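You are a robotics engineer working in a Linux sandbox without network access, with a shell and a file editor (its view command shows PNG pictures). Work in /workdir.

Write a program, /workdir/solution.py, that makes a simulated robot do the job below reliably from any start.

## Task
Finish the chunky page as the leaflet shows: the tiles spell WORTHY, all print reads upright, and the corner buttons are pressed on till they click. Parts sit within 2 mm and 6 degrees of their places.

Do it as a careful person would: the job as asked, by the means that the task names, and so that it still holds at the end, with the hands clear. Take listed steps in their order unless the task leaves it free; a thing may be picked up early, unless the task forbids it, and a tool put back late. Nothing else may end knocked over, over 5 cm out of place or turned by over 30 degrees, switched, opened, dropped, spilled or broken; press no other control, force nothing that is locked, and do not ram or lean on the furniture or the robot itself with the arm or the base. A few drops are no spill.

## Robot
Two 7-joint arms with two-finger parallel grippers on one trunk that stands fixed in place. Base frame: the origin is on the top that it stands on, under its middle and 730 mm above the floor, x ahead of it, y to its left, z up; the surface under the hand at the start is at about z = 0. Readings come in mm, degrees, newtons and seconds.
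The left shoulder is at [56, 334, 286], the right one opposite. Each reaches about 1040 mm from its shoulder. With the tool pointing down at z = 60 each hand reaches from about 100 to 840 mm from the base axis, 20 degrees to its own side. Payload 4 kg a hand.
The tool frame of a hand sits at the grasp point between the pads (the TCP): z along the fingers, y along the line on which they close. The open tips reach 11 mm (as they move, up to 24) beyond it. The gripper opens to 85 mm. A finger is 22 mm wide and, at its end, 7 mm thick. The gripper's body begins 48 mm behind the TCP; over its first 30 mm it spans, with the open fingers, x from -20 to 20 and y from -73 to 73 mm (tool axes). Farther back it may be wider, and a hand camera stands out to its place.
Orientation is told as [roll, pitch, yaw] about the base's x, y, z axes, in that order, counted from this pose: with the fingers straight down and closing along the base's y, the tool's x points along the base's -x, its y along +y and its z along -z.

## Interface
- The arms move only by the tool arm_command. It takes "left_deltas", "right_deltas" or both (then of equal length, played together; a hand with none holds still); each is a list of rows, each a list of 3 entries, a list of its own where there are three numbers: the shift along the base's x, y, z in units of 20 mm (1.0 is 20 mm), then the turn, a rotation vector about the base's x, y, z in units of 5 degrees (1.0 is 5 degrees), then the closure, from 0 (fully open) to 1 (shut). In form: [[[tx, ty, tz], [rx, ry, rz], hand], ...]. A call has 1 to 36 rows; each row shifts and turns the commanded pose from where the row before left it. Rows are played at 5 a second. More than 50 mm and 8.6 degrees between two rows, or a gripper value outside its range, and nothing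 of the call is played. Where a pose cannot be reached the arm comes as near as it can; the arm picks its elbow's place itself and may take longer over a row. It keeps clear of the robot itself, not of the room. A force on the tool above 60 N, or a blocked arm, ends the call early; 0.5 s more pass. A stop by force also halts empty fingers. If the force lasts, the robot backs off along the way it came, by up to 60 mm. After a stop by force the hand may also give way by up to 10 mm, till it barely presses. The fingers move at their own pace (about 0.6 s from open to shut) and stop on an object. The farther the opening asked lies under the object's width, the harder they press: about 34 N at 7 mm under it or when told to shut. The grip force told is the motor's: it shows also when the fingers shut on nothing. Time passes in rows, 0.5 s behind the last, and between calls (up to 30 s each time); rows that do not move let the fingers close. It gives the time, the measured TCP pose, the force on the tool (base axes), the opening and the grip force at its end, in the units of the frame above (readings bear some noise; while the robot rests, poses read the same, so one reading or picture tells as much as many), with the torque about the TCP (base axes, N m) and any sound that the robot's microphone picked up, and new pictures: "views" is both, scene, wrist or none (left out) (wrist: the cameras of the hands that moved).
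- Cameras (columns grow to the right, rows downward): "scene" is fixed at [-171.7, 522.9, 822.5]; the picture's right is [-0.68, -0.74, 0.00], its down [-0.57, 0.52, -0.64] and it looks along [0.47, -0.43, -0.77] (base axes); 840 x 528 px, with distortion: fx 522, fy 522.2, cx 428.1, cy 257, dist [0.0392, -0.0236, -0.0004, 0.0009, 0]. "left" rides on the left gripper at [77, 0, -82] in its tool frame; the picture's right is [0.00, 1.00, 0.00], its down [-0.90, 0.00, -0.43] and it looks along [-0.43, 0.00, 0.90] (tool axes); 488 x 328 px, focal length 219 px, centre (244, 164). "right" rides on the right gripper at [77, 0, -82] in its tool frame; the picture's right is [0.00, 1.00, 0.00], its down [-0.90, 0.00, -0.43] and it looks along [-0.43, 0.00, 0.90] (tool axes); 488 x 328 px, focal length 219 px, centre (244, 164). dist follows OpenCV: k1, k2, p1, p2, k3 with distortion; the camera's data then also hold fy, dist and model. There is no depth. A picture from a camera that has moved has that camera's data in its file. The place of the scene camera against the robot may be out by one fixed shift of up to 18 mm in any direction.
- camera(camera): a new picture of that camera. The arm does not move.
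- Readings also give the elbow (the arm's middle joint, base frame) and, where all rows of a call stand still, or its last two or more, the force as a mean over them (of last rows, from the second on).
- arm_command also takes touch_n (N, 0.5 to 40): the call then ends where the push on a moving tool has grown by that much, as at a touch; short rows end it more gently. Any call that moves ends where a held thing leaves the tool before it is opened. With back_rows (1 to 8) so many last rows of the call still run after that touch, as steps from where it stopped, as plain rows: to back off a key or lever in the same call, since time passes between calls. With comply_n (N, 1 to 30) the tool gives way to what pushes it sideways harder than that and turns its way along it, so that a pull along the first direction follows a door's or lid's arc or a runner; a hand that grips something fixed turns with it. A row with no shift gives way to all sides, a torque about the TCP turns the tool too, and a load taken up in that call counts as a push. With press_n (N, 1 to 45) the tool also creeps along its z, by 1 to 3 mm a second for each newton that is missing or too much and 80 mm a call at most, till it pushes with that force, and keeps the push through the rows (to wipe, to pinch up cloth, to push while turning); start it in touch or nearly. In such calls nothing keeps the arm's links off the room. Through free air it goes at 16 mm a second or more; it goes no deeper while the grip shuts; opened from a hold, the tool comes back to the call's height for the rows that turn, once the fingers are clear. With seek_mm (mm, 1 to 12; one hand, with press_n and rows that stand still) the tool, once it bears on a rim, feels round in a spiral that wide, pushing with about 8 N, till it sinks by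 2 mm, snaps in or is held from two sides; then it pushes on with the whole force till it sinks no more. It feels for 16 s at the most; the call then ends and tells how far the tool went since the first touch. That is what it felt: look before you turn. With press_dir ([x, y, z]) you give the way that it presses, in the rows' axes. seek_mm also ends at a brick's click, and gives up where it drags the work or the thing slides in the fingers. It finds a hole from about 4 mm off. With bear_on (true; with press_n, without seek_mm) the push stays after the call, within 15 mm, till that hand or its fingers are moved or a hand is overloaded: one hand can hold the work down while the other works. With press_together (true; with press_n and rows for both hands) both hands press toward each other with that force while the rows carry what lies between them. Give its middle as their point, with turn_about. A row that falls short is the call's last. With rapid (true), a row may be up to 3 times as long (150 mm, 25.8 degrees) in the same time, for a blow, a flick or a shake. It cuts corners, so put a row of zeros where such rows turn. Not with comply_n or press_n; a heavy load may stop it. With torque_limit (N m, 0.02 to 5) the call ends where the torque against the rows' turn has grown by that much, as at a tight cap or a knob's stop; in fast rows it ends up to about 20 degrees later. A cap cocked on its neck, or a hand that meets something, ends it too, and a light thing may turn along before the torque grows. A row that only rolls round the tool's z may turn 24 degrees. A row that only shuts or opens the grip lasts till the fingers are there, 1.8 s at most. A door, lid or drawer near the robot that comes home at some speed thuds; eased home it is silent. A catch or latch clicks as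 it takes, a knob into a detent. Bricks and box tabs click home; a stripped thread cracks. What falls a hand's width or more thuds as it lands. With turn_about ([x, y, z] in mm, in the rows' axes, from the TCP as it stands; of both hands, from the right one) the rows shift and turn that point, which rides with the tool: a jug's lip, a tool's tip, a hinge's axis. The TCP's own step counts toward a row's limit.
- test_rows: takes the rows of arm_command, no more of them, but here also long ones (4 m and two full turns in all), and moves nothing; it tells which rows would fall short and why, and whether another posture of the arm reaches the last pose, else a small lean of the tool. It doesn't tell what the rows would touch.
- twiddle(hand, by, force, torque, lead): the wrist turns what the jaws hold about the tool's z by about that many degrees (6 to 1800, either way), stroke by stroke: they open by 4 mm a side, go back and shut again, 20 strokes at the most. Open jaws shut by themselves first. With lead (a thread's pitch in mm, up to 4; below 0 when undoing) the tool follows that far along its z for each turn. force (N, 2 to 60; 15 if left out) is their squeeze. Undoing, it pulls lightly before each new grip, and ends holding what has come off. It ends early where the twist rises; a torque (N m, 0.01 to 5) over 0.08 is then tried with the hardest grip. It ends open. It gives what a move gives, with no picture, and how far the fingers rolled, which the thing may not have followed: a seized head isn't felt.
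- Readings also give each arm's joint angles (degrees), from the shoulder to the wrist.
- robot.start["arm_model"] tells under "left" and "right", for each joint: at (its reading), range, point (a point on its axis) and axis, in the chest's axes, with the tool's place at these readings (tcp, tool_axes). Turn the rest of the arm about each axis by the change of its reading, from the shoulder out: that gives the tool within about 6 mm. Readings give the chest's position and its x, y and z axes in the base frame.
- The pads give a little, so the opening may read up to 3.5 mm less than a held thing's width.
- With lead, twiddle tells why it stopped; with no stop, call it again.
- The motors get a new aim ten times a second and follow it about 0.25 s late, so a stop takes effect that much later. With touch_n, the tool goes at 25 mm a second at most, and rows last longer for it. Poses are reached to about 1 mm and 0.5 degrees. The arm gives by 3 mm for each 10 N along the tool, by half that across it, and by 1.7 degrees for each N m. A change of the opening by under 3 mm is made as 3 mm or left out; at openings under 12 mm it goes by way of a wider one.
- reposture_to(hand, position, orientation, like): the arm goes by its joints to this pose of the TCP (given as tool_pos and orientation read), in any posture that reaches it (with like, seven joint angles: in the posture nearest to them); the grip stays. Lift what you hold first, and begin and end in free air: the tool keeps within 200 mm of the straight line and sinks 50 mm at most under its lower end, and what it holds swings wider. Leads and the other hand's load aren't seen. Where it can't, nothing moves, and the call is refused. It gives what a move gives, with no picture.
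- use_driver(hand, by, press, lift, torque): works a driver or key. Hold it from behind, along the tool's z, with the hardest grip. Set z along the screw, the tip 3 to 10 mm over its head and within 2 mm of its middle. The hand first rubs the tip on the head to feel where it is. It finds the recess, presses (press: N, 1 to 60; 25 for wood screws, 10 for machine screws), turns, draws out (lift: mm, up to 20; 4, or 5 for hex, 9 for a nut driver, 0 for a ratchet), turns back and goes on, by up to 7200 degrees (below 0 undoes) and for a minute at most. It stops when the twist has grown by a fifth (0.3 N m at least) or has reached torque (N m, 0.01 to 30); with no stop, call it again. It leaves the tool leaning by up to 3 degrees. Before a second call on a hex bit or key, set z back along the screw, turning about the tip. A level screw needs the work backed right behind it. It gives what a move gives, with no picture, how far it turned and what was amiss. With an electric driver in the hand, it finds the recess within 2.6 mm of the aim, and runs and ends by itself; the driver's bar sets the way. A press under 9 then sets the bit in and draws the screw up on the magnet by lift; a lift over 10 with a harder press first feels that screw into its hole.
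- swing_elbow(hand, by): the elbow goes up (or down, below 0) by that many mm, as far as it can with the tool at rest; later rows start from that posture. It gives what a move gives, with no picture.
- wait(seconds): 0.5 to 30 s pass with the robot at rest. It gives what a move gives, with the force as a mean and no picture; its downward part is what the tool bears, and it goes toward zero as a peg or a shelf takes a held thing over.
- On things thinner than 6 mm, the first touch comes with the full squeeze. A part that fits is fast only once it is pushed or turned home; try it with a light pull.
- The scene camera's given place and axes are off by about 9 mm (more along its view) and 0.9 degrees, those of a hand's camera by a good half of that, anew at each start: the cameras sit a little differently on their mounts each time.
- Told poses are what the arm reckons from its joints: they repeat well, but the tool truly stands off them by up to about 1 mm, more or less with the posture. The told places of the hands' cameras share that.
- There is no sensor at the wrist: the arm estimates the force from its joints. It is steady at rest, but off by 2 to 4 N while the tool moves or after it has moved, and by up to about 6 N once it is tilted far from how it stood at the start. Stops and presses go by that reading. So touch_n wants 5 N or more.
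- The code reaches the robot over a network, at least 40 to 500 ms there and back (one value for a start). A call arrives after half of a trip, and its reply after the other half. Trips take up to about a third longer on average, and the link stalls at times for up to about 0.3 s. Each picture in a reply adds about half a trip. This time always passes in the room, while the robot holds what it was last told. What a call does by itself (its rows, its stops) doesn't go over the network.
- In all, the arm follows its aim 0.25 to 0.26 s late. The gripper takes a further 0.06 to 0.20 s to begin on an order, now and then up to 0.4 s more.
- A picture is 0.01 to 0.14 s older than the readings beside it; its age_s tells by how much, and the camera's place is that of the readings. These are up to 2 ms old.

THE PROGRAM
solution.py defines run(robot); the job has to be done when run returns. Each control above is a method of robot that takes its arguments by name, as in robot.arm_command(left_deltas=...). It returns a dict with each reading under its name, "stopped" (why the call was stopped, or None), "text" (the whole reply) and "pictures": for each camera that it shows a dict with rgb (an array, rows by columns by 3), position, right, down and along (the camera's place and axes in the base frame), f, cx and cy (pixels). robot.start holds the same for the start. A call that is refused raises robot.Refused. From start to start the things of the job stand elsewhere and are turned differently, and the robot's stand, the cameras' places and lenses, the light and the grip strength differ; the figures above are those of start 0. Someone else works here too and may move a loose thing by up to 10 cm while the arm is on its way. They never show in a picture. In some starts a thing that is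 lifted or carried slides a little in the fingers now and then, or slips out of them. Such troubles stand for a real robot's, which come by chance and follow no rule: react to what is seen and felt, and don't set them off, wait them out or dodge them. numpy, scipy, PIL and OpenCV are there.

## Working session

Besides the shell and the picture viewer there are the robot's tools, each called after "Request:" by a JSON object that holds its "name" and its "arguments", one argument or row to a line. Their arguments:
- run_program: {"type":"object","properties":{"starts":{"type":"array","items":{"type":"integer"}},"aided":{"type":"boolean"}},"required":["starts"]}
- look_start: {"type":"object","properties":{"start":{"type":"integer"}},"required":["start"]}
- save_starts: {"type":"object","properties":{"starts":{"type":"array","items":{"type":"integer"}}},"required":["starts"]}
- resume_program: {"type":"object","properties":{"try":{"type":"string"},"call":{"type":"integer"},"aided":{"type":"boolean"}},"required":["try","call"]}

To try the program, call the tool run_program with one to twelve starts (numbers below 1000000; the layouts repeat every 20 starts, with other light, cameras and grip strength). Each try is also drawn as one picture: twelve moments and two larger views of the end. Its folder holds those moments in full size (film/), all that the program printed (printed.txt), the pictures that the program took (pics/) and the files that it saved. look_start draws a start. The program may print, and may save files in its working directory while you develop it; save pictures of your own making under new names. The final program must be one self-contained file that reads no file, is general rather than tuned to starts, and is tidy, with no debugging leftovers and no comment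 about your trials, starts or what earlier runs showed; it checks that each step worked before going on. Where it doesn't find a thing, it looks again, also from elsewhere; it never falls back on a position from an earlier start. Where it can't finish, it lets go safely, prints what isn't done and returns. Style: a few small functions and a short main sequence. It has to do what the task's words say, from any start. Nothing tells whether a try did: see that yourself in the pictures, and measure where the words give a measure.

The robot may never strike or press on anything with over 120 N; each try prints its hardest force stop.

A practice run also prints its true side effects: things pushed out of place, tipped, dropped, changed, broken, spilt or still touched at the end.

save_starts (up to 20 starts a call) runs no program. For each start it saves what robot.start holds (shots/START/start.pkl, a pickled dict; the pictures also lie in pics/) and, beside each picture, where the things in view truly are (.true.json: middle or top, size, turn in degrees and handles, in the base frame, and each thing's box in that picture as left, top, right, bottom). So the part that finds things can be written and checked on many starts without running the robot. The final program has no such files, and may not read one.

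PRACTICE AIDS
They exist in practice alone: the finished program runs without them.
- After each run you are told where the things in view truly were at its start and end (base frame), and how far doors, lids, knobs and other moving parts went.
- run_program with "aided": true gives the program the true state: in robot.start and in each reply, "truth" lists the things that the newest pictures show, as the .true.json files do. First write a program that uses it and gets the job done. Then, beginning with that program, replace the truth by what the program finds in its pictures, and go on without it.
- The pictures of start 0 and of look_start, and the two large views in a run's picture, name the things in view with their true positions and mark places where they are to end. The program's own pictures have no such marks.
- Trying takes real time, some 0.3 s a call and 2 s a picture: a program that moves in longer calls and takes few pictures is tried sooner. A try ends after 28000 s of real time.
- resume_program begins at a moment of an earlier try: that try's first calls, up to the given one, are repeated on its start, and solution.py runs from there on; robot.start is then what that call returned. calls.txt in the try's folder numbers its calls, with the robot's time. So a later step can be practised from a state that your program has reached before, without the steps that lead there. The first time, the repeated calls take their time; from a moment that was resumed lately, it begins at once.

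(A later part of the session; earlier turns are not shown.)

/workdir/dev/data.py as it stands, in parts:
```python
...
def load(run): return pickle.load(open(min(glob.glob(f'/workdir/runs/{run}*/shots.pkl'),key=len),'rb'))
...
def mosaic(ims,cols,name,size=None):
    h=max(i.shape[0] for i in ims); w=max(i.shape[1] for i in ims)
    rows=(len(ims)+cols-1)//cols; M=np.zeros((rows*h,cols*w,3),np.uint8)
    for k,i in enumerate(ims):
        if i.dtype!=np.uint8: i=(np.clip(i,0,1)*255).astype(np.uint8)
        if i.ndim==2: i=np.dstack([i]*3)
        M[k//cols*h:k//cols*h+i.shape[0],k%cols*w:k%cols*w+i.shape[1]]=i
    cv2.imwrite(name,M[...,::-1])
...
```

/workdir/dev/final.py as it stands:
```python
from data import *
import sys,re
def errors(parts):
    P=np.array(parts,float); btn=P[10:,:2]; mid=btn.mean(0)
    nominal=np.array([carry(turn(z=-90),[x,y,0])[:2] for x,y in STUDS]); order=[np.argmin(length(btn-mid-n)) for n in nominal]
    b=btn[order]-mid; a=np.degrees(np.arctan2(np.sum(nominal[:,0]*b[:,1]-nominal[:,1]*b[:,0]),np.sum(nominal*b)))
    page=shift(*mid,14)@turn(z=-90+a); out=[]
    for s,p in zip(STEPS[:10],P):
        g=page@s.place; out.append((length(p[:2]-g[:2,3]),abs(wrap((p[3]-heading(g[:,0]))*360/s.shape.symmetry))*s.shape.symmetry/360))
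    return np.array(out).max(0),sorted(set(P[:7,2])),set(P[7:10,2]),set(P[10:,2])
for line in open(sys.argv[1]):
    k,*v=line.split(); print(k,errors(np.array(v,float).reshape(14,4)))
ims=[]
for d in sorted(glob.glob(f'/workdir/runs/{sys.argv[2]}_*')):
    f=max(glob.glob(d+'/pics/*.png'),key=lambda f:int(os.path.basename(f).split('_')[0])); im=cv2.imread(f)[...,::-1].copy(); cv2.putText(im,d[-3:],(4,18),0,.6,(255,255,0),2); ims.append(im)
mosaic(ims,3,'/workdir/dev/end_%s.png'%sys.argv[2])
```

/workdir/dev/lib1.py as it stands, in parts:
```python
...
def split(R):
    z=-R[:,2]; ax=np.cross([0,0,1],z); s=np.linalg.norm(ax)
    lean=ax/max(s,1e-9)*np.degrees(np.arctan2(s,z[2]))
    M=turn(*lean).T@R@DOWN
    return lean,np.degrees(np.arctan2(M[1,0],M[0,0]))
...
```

View /workdir/dev/end_025.png

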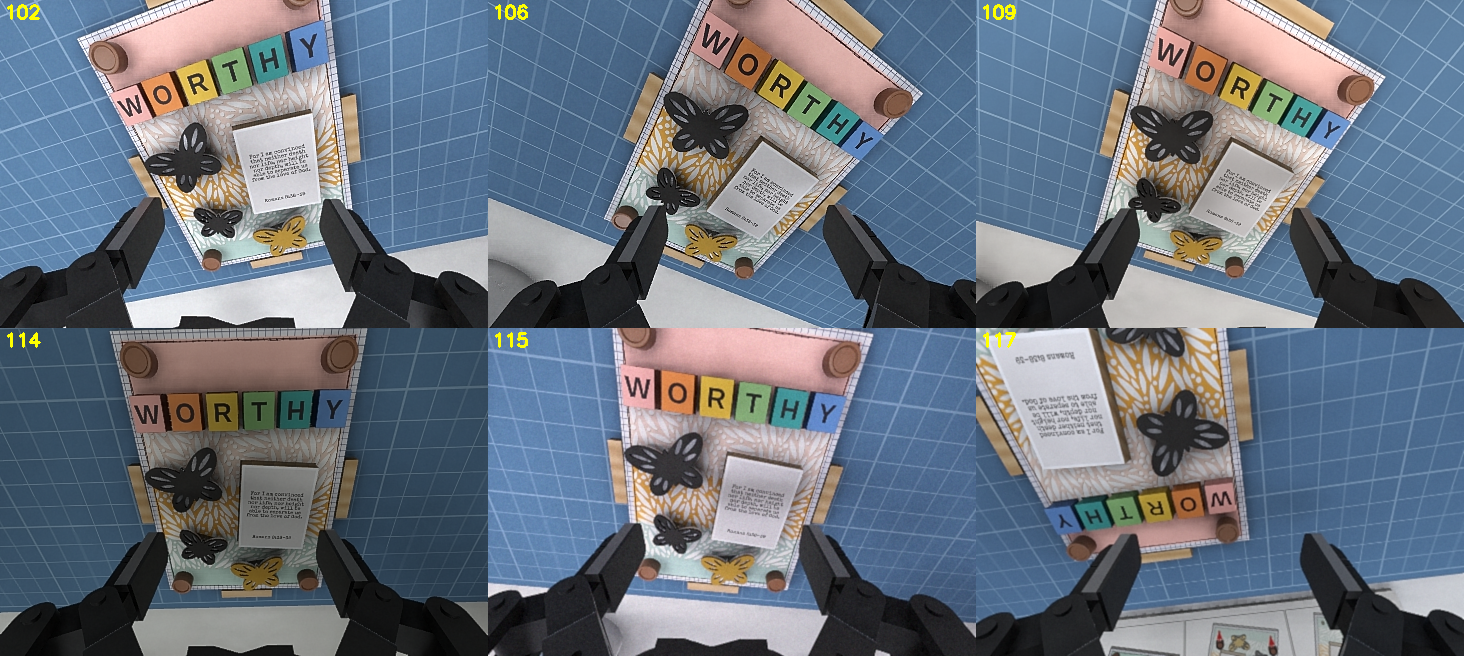

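Request:
{"name": "run_program", "arguments": {
  "starts": [100,111,107,118,112,103]
}}

```text
start 100: the program ran to its end; ended at 1391 s after 691 calls; force stops 0; side effects: none; picture: runs/026_start100/film.png
truly, at the start (base frame, mm): pink letter tile middle [241.0, 443.0, 11.0], turned 59.0 degrees; orange letter tile middle [498.0, 126.0, 15.0], turned 94.0 degrees; yellow letter tile middle [354.0, 305.0, 15.0], turned -134.0 degrees; green letter tile middle [159.0, 148.0, 7.0], turned -58.0 degrees; teal letter tile middle [236.0, 381.0, 15.0], turned 71.0 degrees; blue letter tile middle [396.0, 423.0, 15.0], turned -80.0 degrees; verse plaque middle [471.0, 374.0, 15.0], turned -95.0 degrees; large chunky butterfly middle [489.0, -1.0, 16.0], turned -67.0 degrees; small chunky butterfly middle [528.0, -252.0, 8.0], turned 115.0 degrees; gold chunky butterfly middle [348.0, -380.0, 10.0], turned 60.0 degrees; corner button middle [456.0, -76.0, 13.0], turned -36.0 degrees; corner button middle [359.0, -211.0, 13.0], turned 174.0 degrees; corner button middle [271.0, -321.0, 13.0], turned 103.0 degrees; corner button middle [197.0, -308.0, 13.0], turned 120.0 degrees; page leaflet middle [627.0, 30.0, 133.0], turned -90.0 degrees; blue project board middle [355.0, 30.0, 8.0], turned -90.0 degrees
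truly, at the end (base frame, mm): pink letter tile middle [395.0, 88.0, 17.0], turned -90.0 degrees; orange letter tile middle [395.0, 65.0, 17.0], turned 90.0 degrees; yellow letter tile middle [396.0, 42.0, 17.0], turned -90.0 degrees; green letter tile middle [396.0, 19.0, 17.0], turned -90.0 degrees; teal letter tile middle [396.0, -4.0, 17.0], turned 91.0 degrees; blue letter tile middle [396.0, -26.0, 17.0], turned -90.0 degrees; verse plaque middle [324.0, 6.0, 17.0], turned -94.0 degrees; large chunky butterfly middle [348.0, 69.0, 18.0], turned -69.0 degrees; small chunky butterfly middle [290.0, 66.0, 18.0], turned -110.0 degrees; gold chunky butterfly middle [259.0, 18.0, 18.0], turned -80.0 degrees; corner button middle [247.0, -28.0, 19.0], turned -4.0 degrees; corner button middle [424.0, 89.0, 19.0], turned -59.0 degrees; corner button middle [425.0, -27.0, 19.0], turned 122.0 degrees; corner button middle [246.0, 88.0, 19.0], turned -44.0 degrees; shut green tin middle [357.0, 525.0, 11.0], turned -85.0 degrees; blue ribbon reel middle [345.0, -465.0, 9.0], turned -90.0 degrees
The page is finished.

start 111: the program ran to its end; ended at 1082 s after 545 calls; force stops 0; side effects: none; picture: runs/026_start111/film.png
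truly, at the start (base frame, mm): pink letter tile middle [309.0, 254.0, 15.0], turned -140.0 degrees; orange letter tile middle [477.0, -9.0, 15.0], turned -134.0 degrees; yellow letter tile middle [512.0, 179.0, 15.0], turned 90.0 degrees; green letter tile middle [57.0, 139.0, 7.0], turned 20.0 degrees; teal letter tile middle [219.0, 156.0, 15.0], turned -167.0 degrees; blue letter tile middle [370.0, 172.0, 15.0], turned -113.0 degrees; verse plaque middle [335.0, 337.0, 13.0], turned 82.0 degrees; large chunky butterfly middle [492.0, -192.0, 16.0], turned -97.0 degrees; small chunky butterfly middle [370.0, -405.0, 16.0], turned -170.0 degrees; gold chunky butterfly middle [489.0, -459.0, 16.0], turned -23.0 degrees; corner button middle [349.0, 46.0, 13.0], turned 94.0 degrees; corner button middle [436.0, -343.0, 13.0], turned -156.0 degrees; corner button middle [181.0, -337.0, 5.0], turned 107.0 degrees; corner button middle [252.0, -197.0, 13.0], turned 120.0 degrees; page leaflet middle [627.0, -70.0, 133.0], turned -90.0 degrees; blue project board middle [355.0, -70.0, 8.0], turned -90.0 degrees
truly, at the end (base frame, mm): pink letter tile middle [396.0, -13.0, 17.0], turned -90.0 degrees; orange letter tile middle [396.0, -36.0, 17.0], turned -90.0 degrees; yellow letter tile middle [396.0, -59.0, 17.0], turned -91.0 degrees; green letter tile middle [396.0, -82.0, 17.0], turned -90.0 degrees; teal letter tile middle [396.0, -105.0, 17.0], turned 90.0 degrees; blue letter tile middle [396.0, -127.0, 17.0], turned -90.0 degrees; verse plaque middle [324.0, -95.0, 17.0], turned -94.0 degrees; large chunky butterfly middle [349.0, -32.0, 18.0], turned -70.0 degrees; small chunky butterfly middle [290.0, -35.0, 18.0], turned -110.0 degrees; gold chunky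 butterfly middle [259.0, -82.0, 18.0], turned -80.0 degrees; corner button middle [425.0, -128.0, 19.0], turned 74.0 degrees; corner button middle [425.0, -12.0, 19.0], turned -40.0 degrees; corner button middle [247.0, -129.0, 19.0], turned 113.0 degrees; corner button middle [247.0, -13.0, 19.0], turned 123.0 degrees; shut orange tin middle [308.0, 492.0, 11.0], turned -110.0 degrees; blue ribbon reel middle [345.0, -565.0, 9.0], turned -90.0 degrees
The page is finished.

start 107: the program ran to its end; ended at 1243 s after 623 calls; force stops 0; side effects: none; picture: runs/026_start107/film.png
truly, at the start (base frame, mm): pink letter tile middle [258.0, 252.0, 15.0], turned -155.0 degrees; orange letter tile middle [440.0, -103.0, 15.0], turned -167.0 degrees; yellow letter tile middle [391.0, 227.0, 15.0], turned -146.0 degrees; green letter tile middle [126.0, -120.0, 7.0], turned 12.0 degrees; teal letter tile middle [233.0, 174.0, 15.0], turned 0.0 degrees; blue letter tile middle [349.0, 244.0, 15.0], turned 100.0 degrees; verse plaque middle [323.0, 366.0, 15.0], turned -91.0 degrees; large chunky butterfly middle [437.0, -32.0, 16.0], turned -106.0 degrees; small chunky butterfly middle [346.0, -288.0, 16.0], turned 61.0 degrees; gold chunky butterfly middle [455.0, -287.0, 16.0], turned -155.0 degrees; corner button middle [437.0, -155.0, 13.0], turned 166.0 degrees; corner button middle [323.0, -386.0, 13.0], turned 115.0 degrees; corner button middle [56.0, 60.0, 5.0], turned -130.0 degrees; corner button middle [132.0, -245.0, 5.0], turned 91.0 degrees; page leaflet middle [577.0, -20.0, 133.0], turned -90.0 degrees; blue project board middle [305.0, -20.0, 8.0], turned -90.0 degrees
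truly, at the end (base frame, mm): pink letter tile middle [346.0, 37.0, 17.0], turned -91.0 degrees; orange letter tile middle [346.0, 14.0, 17.0], turned -90.0 degrees; yellow letter tile middle [345.0, -8.0, 17.0], turned -90.0 degrees; green letter tile middle [345.0, -31.0, 17.0], turned -91.0 degrees; teal letter tile middle [345.0, -54.0, 17.0], turned -90.0 degrees; blue letter tile middle [346.0, -77.0, 17.0], turned -90.0 degrees; verse plaque middle [274.0, -43.0, 17.0], turned -94.0 degrees; large chunky butterfly middle [299.0, 18.0, 18.0], turned -70.0 degrees; small chunky butterfly middle [241.0, 17.0, 18.0], turned -110.0 degrees; gold chunky butterfly middle [209.0, -31.0, 18.0], turned -80.0 degrees; corner button middle [197.0, 39.0, 19.0], turned -157.0 degrees; corner button middle [196.0, -77.0, 19.0], turned -173.0 degrees; corner button middle [374.0, -78.0, 19.0], turned -111.0 degrees; corner button middle [375.0, 38.0, 19.0], turned 96.0 degrees; shut green tin middle [307.0, 475.0, 11.0], turned -85.0 degrees; blue ribbon reel middle [295.0, -515.0, 9.0], turned -90.0 degrees
The page is finished.

start 118: the program ran to its end; ended at 901 s after 520 calls; force stops 0; side effects: none; picture: runs/026_start118/film.png
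truly, at the start (base frame, mm): pink letter tile middle [39.0, 223.0, 7.0], turned 0.0 degrees; orange letter tile middle [456.0, 159.0, 15.0], turned -71.0 degrees; yellow letter tile middle [333.0, 316.0, 15.0], turned -112.0 degrees; green letter tile middle [253.0, 373.0, 15.0], turned -15.0 degrees; teal letter tile middle [221.0, 264.0, 15.0], turned -170.0 degrees; blue letter tile middle [400.0, 319.0, 15.0], turned 155.0 degrees; verse plaque middle [475.0, 316.0, 15.0], turned -77.0 degrees; large chunky butterfly middle [382.0, -148.0, 16.0], turned -76.0 degrees; small chunky butterfly middle [364.0, -316.0, 16.0], turned 113.0 degrees; gold chunky butterfly middle [454.0, -241.0, 16.0], turned 1.0 degrees; corner button middle [371.0, -90.0, 13.0], turned 97.0 degrees; corner button middle [513.0, -248.0, 13.0], turned 100.0 degrees; corner button middle [203.0, -313.0, 13.0], turned 26.0 degrees; corner button middle [140.0, 74.0, 5.0], turned -76.0 degrees; chunky page middle [335.0, 30.0, 14.0], turned -90.0 degrees; blue project board middle [355.0, 30.0, 8.0], turned -90.0 degrees
truly, at the end (base frame, mm): pink letter tile middle [396.0, 86.0, 17.0], turned -92.0 degrees; orange letter tile middle [396.0, 63.0, 17.0], turned -92.0 degrees; yellow letter tile middle [395.0, 40.0, 17.0], turned -91.0 degrees; green letter tile middle [395.0, 17.0, 17.0], turned -91.0 degrees; teal letter tile middle [394.0, -6.0, 17.0], turned 89.0 degrees; blue letter tile middle [394.0, -28.0, 17.0], turned -91.0 degrees; verse plaque middle [323.0, 6.0, 17.0], turned -95.0 degrees; large chunky butterfly middle [349.0, 68.0, 18.0], turned -71.0 degrees; small chunky butterfly middle [290.0, 66.0, 18.0], turned -111.0 degrees; gold chunky butterfly middle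 [259.0, 19.0, 18.0], turned -80.0 degrees; corner button middle [247.0, 89.0, 19.0], turned 118.0 degrees; corner button middle [423.0, -30.0, 19.0], turned -151.0 degrees; corner button middle [245.0, -27.0, 19.0], turned 28.0 degrees; corner button middle [425.0, 86.0, 19.0], turned -51.0 degrees; blue ribbon reel middle [345.0, -465.0, 9.0], turned -90.0 degrees; red ribbon reel middle [250.0, -470.0, 9.0], turned -90.0 degrees
The page is finished.

start 112: the program ran to its end; ended at 1513 s after 735 calls; force stops 0; side effects: none; picture: runs/026_start112/film.png
truly, at the start (base frame, mm): pink letter tile middle [169.0, 344.0, 15.0], turned 115.0 degrees; orange letter tile middle [382.0, 234.0, 15.0], turned -151.0 degrees; yellow letter tile middle [333.0, 389.0, 15.0], turned 59.0 degrees; green letter tile middle [140.0, 272.0, 13.0], turned -49.0 degrees; teal letter tile middle [182.0, 429.0, 15.0], turned 42.0 degrees; blue letter tile middle [334.0, 469.0, 15.0], turned 108.0 degrees; verse plaque middle [466.0, 344.0, 14.0], turned 107.0 degrees; large chunky butterfly middle [323.0, -89.0, 16.0], turned -69.0 degrees; small chunky butterfly middle [432.0, -229.0, 16.0], turned -153.0 degrees; gold chunky butterfly middle [395.0, -154.0, 16.0], turned 158.0 degrees; corner button middle [440.0, -52.0, 13.0], turned -130.0 degrees; corner button middle [376.0, -333.0, 5.0], turned 52.0 degrees; page leaflet middle [585.0, 69.0, 133.0], turned -90.0 degrees; blue project board middle [305.0, 80.0, 8.0], turned -90.0 degrees; chunky page middle [285.0, 80.0, 14.0], turned -90.0 degrees; shut green tin middle [307.0, 575.0, 11.0], turned -85.0 degrees
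truly, at the end (base frame, mm): pink letter tile middle [345.0, 137.0, 17.0], turned -90.0 degrees; orange letter tile middle [346.0, 114.0, 17.0], turned -89.0 degrees; yellow letter tile middle [345.0, 91.0, 17.0], turned -90.0 degrees; green letter tile middle [345.0, 68.0, 17.0], turned -90.0 degrees; teal letter tile middle [346.0, 46.0, 17.0], turned -90.0 degrees; blue letter tile middle [346.0, 23.0, 17.0], turned -90.0 degrees; verse plaque middle [274.0, 56.0, 17.0], turned -94.0 degrees; large chunky butterfly middle [298.0, 118.0, 18.0], turned -70.0 degrees; small chunky butterfly middle [240.0, 116.0, 18.0], turned -110.0 degrees; gold chunky butterfly middle [210.0, 68.0, 18.0], turned -80.0 degrees; corner button middle [375.0, 138.0, 19.0], turned -91.0 degrees; corner button middle [375.0, 22.0, 19.0], turned 101.0 degrees; corner button middle [197.0, 138.0, 19.0], turned -145.0 degrees; corner button middle [197.0, 22.0, 19.0], turned -58.0 degrees; shut green tin middle [307.0, 575.0, 11.0], turned -85.0 degrees; blue ribbon reel middle [295.0, -415.0, 9.0], turned -90.0 degrees
The page is finished.

start 103: the program ran to its end; ended at 1175 s after 665 calls; force stops 0; side effects: none; picture: runs/026_start103/film.png
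truly, at the start (base frame, mm): pink letter tile middle [181.0, 193.0, 7.0], turned 72.0 degrees; orange letter tile middle [437.0, -72.0, 15.0], turned 73.0 degrees; yellow letter tile middle [316.0, 372.0, 15.0], turned -179.0 degrees; green letter tile middle [142.0, 146.0, 7.0], turned -134.0 degrees; teal letter tile middle [136.0, 227.0, 7.0], turned 172.0 degrees; blue letter tile middle [473.0, 286.0, 15.0], turned -78.0 degrees; verse plaque middle [332.0, 440.0, 13.0], turned 177.0 degrees; large chunky butterfly middle [437.0, 147.0, 16.0], turned -82.0 degrees; small chunky butterfly middle [389.0, -317.0, 16.0], turned 21.0 degrees; gold chunky butterfly middle [393.0, -385.0, 10.0], turned 172.0 degrees; corner button middle [376.0, -114.0, 13.0], turned -178.0 degrees; corner button middle [364.0, -267.0, 13.0], turned -16.0 degrees; corner button middle [272.0, -254.0, 13.0], turned 30.0 degrees; corner button middle [261.0, -346.0, 13.0], turned -147.0 degrees; page leaflet middle [629.0, 21.0, 133.0], turned -90.0 degrees; blue project board middle [355.0, 30.0, 8.0], turned -90.0 degrees
truly, at the end (base frame, mm): pink letter tile middle [396.0, 87.0, 17.0], turned -90.0 degrees; orange letter tile middle [396.0, 64.0, 17.0], turned -90.0 degrees; yellow letter tile middle [396.0, 42.0, 17.0], turned -90.0 degrees; green letter tile middle [396.0, 19.0, 17.0], turned -90.0 degrees; teal letter tile middle [396.0, -3.0, 17.0], turned -90.0 degrees; blue letter tile middle [396.0, -26.0, 17.0], turned -90.0 degrees; verse plaque middle [324.0, 7.0, 17.0], turned -94.0 degrees; large chunky butterfly middle [348.0, 69.0, 18.0], turned -71.0 degrees; small chunky butterfly middle [290.0, 66.0, 18.0], turned -109.0 degrees; gold chunky butterfly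 middle [260.0, 18.0, 18.0], turned -80.0 degrees; corner button middle [425.0, -27.0, 19.0], turned -123.0 degrees; corner button middle [247.0, -27.0, 19.0], turned 33.0 degrees; corner button middle [247.0, 89.0, 19.0], turned 36.0 degrees; corner button middle [425.0, 89.0, 19.0], turned 173.0 degrees; shut green tin middle [357.0, 525.0, 11.0], turned -85.0 degrees; blue ribbon reel middle [345.0, -465.0, 9.0], turned -90.0 degrees
The page is finished.
```

```bash
cd /workdir; cat > dev/e026.txt <<'E'
100 395 88 17 -90 395 65 17 90 396 42 17 -90 396 19 17 -90 396 -4 17 91 396 -26 17 -90 324 6 17 -94 348 69 18 -69 290 66 18 -110 259 18 18 -80 247 -28 19 0 424 89 19 0 425 -27 19 0 246 88 19 0
111 396 -13 17 -90 396 -36 17 -90 396 -59 17 -91 396 -82 17 -90 396 -105 17 90 396 -127 17 -90 324 -95 17 -94 349 -32 18 -70 290 -35 18 -110 259 -82 18 -80 425 -128 19 0 425 -12 19 0 247 -129 19 0 247 -13 19 0
107 346 37 17 -91 346 14 17 -90 345 -8 17 -90 345 -31 17 -91 345 -54 17 -90 346 -77 17 -90 274 -43 17 -94 299 18 18 -70 241 17 18 -110 209 -31 18 -80 197 39 19 0 196 -77 19 0 374 -78 19 0 375 38 19 0
118 396 86 17 -92 396 63 17 -92 395 40 17 -91 395 17 17 -91 394 -6 17 89 394 -28 17 -91 323 6 17 -95 349 68 18 -71 290 66 18 -111 259 19 18 -80 247 89 19 0 423 -30 19 0 245 -27 19 0 425 86 19 0
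112 345 137 17 -90 346 114 17 -89 345 91 17 -90 345 68 17 -90 346 46 17 -90 346 23 17 -90 274 56 17 -94 298 118 18 -70 240 116 18 -110 210 68 18 -80 375 138 19 0 375 22 19 0 197 138 19 0 197 22 19 0
103 396 87 17 -90 396 64 17 -90 396 42 17 -90 396 19 17 -90 396 -3 17 -90 396 -26 17 -90 324 7 17 -94 348 69 18 -71 290 66 18 -109 260 18 18 -80 425 -27 19 0 247 -27 19 0 247 89 19 0 425 89 19 0
E
(cd dev && OMP_NUM_THREADS=1 python final.py e026.txt 026); for d in runs/02[56]_*; do cmp -s $d/solution.py solution.py || echo differs $d; echo $d $(cat $d/printed.txt) $(awk '{$1=$2=$3="";print}' $d/calls.txt | sort | uniq -c | tr -s ' \n' ' '); done; ls runs/026_start112/pics | head -4; cat runs/026_start112/pics/$(ls runs/026_start112/pics | grep json | tail -1) | head -c 700
```

```text
100 (array([0.92, 0.63]), [np.float64(17.0)], {np.float64(18.0)}, {np.float64(19.0)})
111 (array([1.24, 1.23]), [np.float64(17.0)], {np.float64(18.0)}, {np.float64(19.0)})
107 (array([1.4 , 0.63]), [np.float64(17.0)], {np.float64(18.0)}, {np.float64(19.0)})
118 (array([1.53, 1.03]), [np.float64(17.0)], {np.float64(18.0)}, {np.float64(19.0)})
112 (array([1.11, 1.  ]), [np.float64(17.0)], {np.float64(18.0)}, {np.float64(19.0)})
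103 (array([1.27, 1.  ]), [np.float64(17.0)], {np.float64(18.0)}, {np.float64(19.0)})
runs/025_start102 The page is finished. 390 arm_command 84 camera 50 reposture_to 54 test_rows
runs/025_start106 The page is finished. 477 arm_command 99 camera 59 reposture_to 69 test_rows
runs/025_start109 The page is finished. 351 arm_command 78 camera 35 reposture_to 48 test_rows
runs/025_start114 The page is finished. 449 arm_command 96 camera 47 reposture_to 66 test_rows
runs/025_start115 The page is finished. 397 arm_command 80 camera 40 reposture_to 50 test_rows
runs/025_start117 The page is finished. 443 arm_command 94 camera 52 reposture_to 79 test_rows
runs/026_start100 The page is finished. 468 arm_command 98 camera 57 reposture_to 68 test_rows
runs/026_start103 The page is finished. 442 arm_command 92 camera 52 reposture_to 79 test_rows
runs/026_start107 The page is finished. 416 arm_command 82 camera 61 reposture_to 64 test_rows
runs/026_start111 The page is finished. 372 arm_command 78 camera 47 reposture_to 48 test_rows
runs/026_start112 The page is finished. 495 arm_command 97 camera 50 reposture_to 93 test_rows
runs/026_start118 The page is finished. 349 arm_command 73 camera 40 reposture_to 58 test_rows
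000_left.json
000_left.png
000_right.json
000_right.png
{"position": [354.3, 94.2, 161.2], "right": [0.2062, -0.9786, -0.0021], "down": [-0.8832, -0.187, 0.4301], "along": [-0.4212, -0.0868, -0.9028], "f": 219.0, "cx": 244.0, "cy": 164.0, "age_s": 0.035}
```

View /workdir/dev/end_026.png

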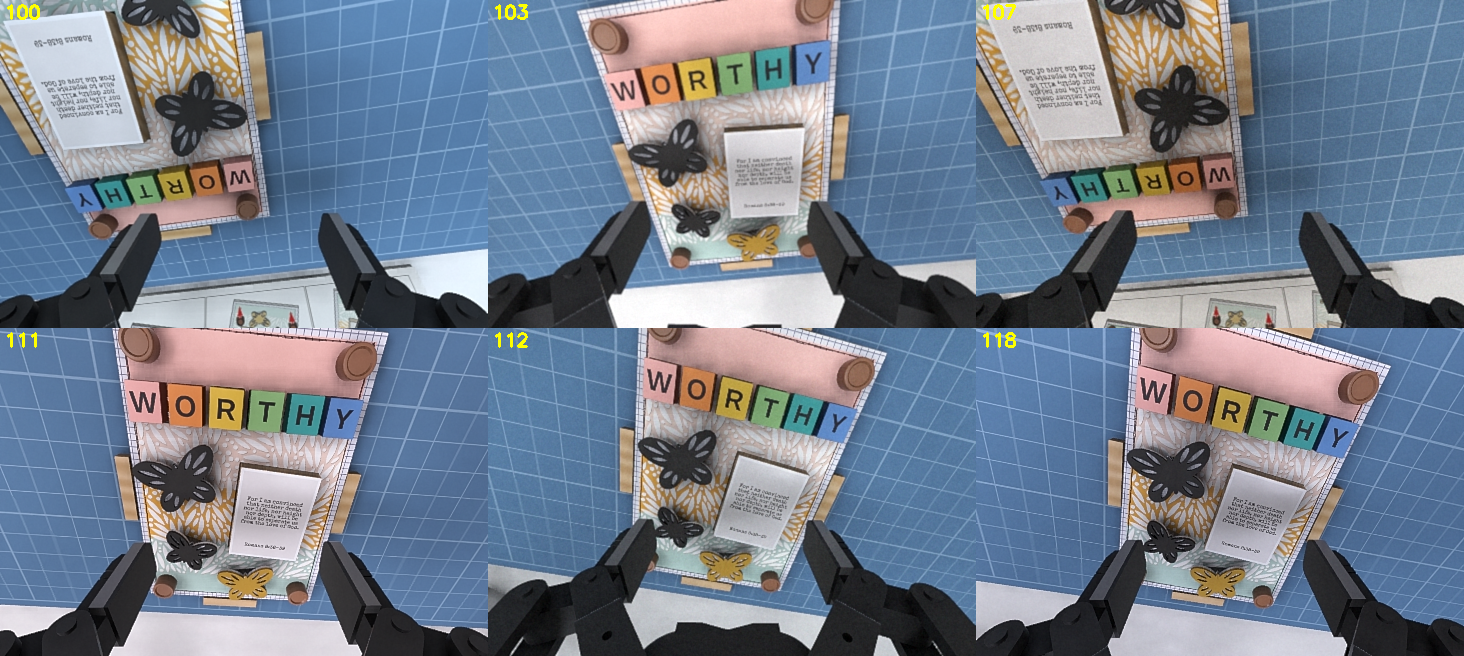

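```bash
cd /workdir && cat > dev/t46.py <<'E'
from data import *
import json
PY=[30,80,-70,30,30,-20,180,-20,-70,130,80,-70,80,30,130,180,-20,30,30,30]
out={}
for d in sorted(glob.glob('/workdir/runs/02[56]_*')):
    k=int(d[-3:]); page=np.array([285 if k%20 in(5,7,12,15,16) else 335,PY[k%20]]); seq=[]
    for f in sorted(glob.glob(d+'/pics/*.json'),key=lambda f:int(os.path.basename(f).split('_')[0])):
        if 'scene' in f or '/000' in f: continue
        j=json.load(open(f)); r,dn,al=(np.array(j[q]) for q in('right','down','along'))
        x=-0.9*dn-0.43*al; z=-0.43*dn+0.9*al; tcp=np.array(j['position'])-77*x+82*z
        on=np.all(np.abs(tcp[:2]-page)<[105,74]); 
        kind='P' if tcp[2]<75 and not on else 'h' if on and tcp[2]<66 else '.'
        seq.append((kind,f[:-5]+'.png',tcp.round()))
    out[k]=seq; s=''.join(q[0] for q in seq); print(k,s.count('P'),s[14:])
pickle.dump(out,open('/workdir/dev/seq.pkl','wb'))
E
cd dev; OMP_NUM_THREADS=1 python t46.py
```

```text
102 18 ..Ph..P.Ph...Ph..P....P.Ph....P.Ph..Ph..Ph..Ph...Ph...Ph..P..Ph.Ph.Ph.
106 23 .P.Ph..Ph..PPh...Ph..P....P...P...P....P.Ph..P.Ph...Ph..Ph...Ph...Ph..Ph.Ph.P..Ph.Ph.
109 20 .P.Ph..P.Ph..Ph..PPh..PP.Ph..Ph...Ph..Ph...Ph..Ph..Ph.Ph.Ph.PPh.
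114 27 .P.Ph...Ph..Ph....P.Ph...P.PPh..P..Ph..Ph..Ph..Ph..Ph..Ph.PP.Ph.PP.P....PPh.PP.Ph.
115 21 .P.Ph..Ph..Ph..PP.P.Ph..Ph..Ph..Ph..P.Ph..P.Ph...Ph..PPh.Ph.Ph.Ph.
117 24 PP.Ph..Ph..PPh..Ph..Ph..P..P.Ph..Ph..Ph.....P.Ph....P.P..Ph..P....Ph.PP..Ph.Ph..
100 26 ...P.Ph..PP.Ph..Ph..P.....PPh..P.Ph...Ph..Ph..P.Ph...P.P.....P.Ph..Ph.PhP.PP.Ph.Ph..
103 23 .PP.Ph..P.Ph..Ph..Ph..P...P.Ph..Ph....P.Ph..Ph..P.Ph....P.Ph...P..Ph.Ph.Ph.P..
107 19 .Ph..Ph..Ph..PPh..Ph..Ph...Ph..P.Ph..Ph...P.Ph...P.Ph...P.Ph.Ph.P...
111 19 .Ph..Ph..PP.Ph..Ph..Ph..Ph....P.Ph..P.Ph..Ph...Ph..Ph.Ph.PhP.Ph.
112 28 PP.Ph..Ph..Ph...PP.Ph..P.Ph...Ph...P.P.P.Ph..Ph..Ph..P..Ph..Ph.PP.P..P.Ph..P.P..Ph.
118 17 .P.Ph..Ph..Ph..P.Ph..Ph..Ph..Ph..Ph..Ph..Ph..Ph.PPh.Ph..Ph.
```

```bash
cd /workdir && cat > dev/t47.py <<'E'
from data import *
S=pickle.load(open('/workdir/dev/seq.pkl','rb')); ims=[]
for k,seq in S.items():
    d=os.path.dirname(os.path.dirname(seq[0][1])); C=[l.split() for l in open(d+'/calls.txt')]
    rows=[]; 
    for i,(kind,f,tcp) in enumerate(seq[14:-1],14):
        n=int(os.path.basename(f).split('_')[0]); cams=[j for j,c in enumerate(C) if c[3]=='camera']
        j=cams[i] ; nxt=[c[3] for c in C[j+1:cams[i+1]]]
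        lead=len(list(itertools.takewhile(lambda c:c=='arm_command',nxt)))
        if kind=='P' and seq[i+1][0]!='h' and C[j+1][3]=='arm_command' and lead>=2 and nxt.count('arm_command')>=4: rows.append((i,C[j][1],nxt.count('arm_command')))
    print(k,rows)
    for i,t,n in rows:
        if n<7: continue
        pair=np.hstack([cv2.resize(cv2.imread(seq[q][1])[40:290,94:394,::-1],(180,150),interpolation=cv2.INTER_AREA) for q in(i,i+1)]).copy()
        cv2.putText(pair,f'{k} t{float(t):.0f} n{n}',(2,12),0,.45,(255,255,0),1); ims.append(np.pad(pair,((2,2),(3,3),(0,0))))
mosaic(ims,5,'/workdir/dev/a.png'); print(len(ims))
E
cd dev; OMP_NUM_THREADS=1 python t47.py
```

```text
102 [(20, '230.7', 15), (31, '378.3', 10), (36, '441.9', 17), (44, '552.9', 12), (72, '863.6', 7)]
106 [(15, '180.1', 12), (35, '421.4', 9), (40, '477.6', 18), (44, '553.0', 9), (48, '621.9', 13), (53, '693.6', 13), (59, '780.3', 10), (90, '1241.3', 9)]
109 [(15, '173.8', 13), (21, '236.4', 12), (37, '416.1', 13)]
114 [(15, '179.0', 13), (32, '359.1', 15), (39, '470.1', 10), (46, '536.9', 9), (73, '894.6', 13), (79, '979.9', 9), (81, '995.5', 4), (91, '1101.9', 13)]
115 [(15, '182.2', 12), (30, '362.2', 14), (32, '405.9', 12), (50, '602.7', 14), (56, '689.5', 13)]
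117 [(15, '210.1', 14), (38, '455.5', 10), (41, '513.5', 14), (58, '757.0', 13), (66, '880.1', 13), (68, '922.6', 10), (75, '997.2', 7), (84, '1182.0', 13)]
100 [(17, '220.3', 14), (24, '335.2', 12), (34, '461.5', 7), (45, '601.1', 13), (60, '796.6', 16), (67, '911.5', 14), (69, '949.8', 6), (75, '1022.2', 15), (89, '1267.6', 13)]
103 [(16, '189.7', 13), (22, '256.7', 15), (36, '449.1', 5), (40, '497.0', 13), (52, '617.1', 13), (62, '758.1', 13), (70, '850.1', 12), (77, '941.0', 7), (89, '1124.9', 6)]
107 [(45, '600.4', 16), (56, '760.6', 13), (63, '890.8', 12), (70, '1027.1', 16), (78, '1181.0', 6)]
111 [(24, '271.7', 13), (44, '551.4', 13), (50, '653.9', 13)]
112 [(15, '231.2', 15), (31, '493.4', 14), (37, '592.6', 13), (49, '752.0', 12), (51, '793.4', 9), (53, '812.4', 9), (67, '1011.6', 10), (78, '1168.1', 12), (80, '1196.5', 9), (83, '1221.6', 10), (89, '1337.0', 11), (91, '1370.0', 6)]
118 [(15, '175.9', 14), (29, '342.5', 12)]
71
```

View /workdir/dev/a.png

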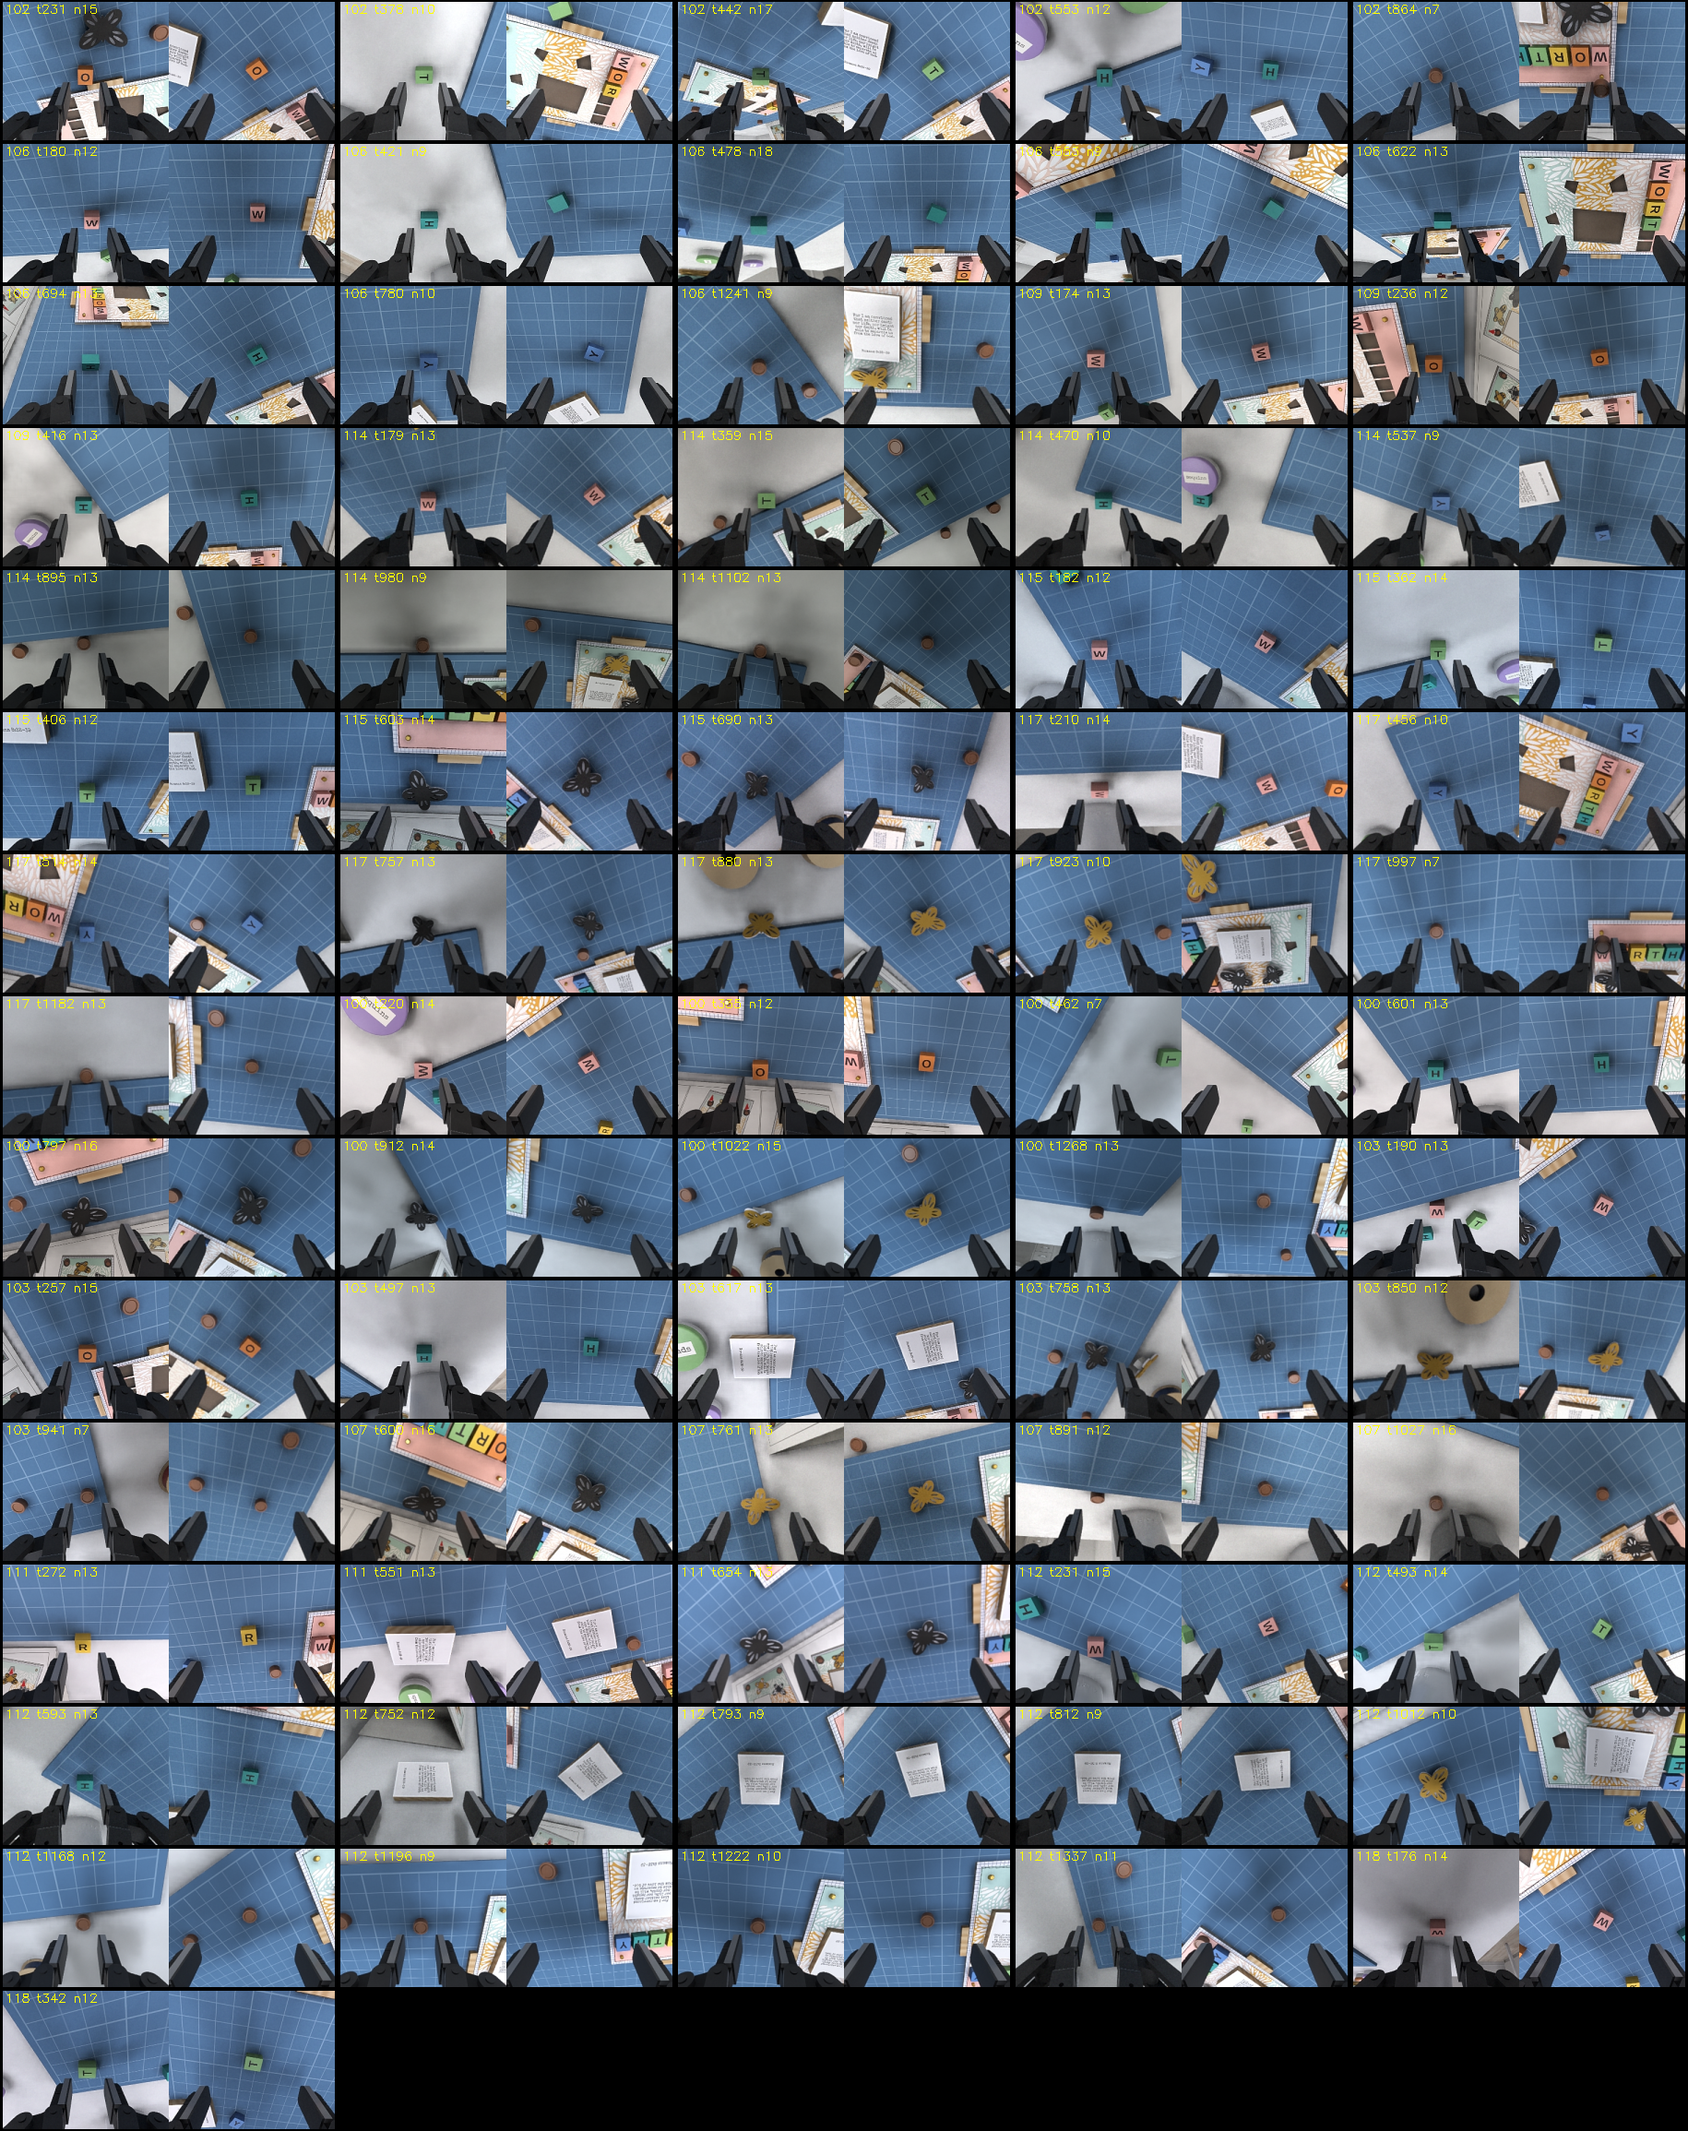

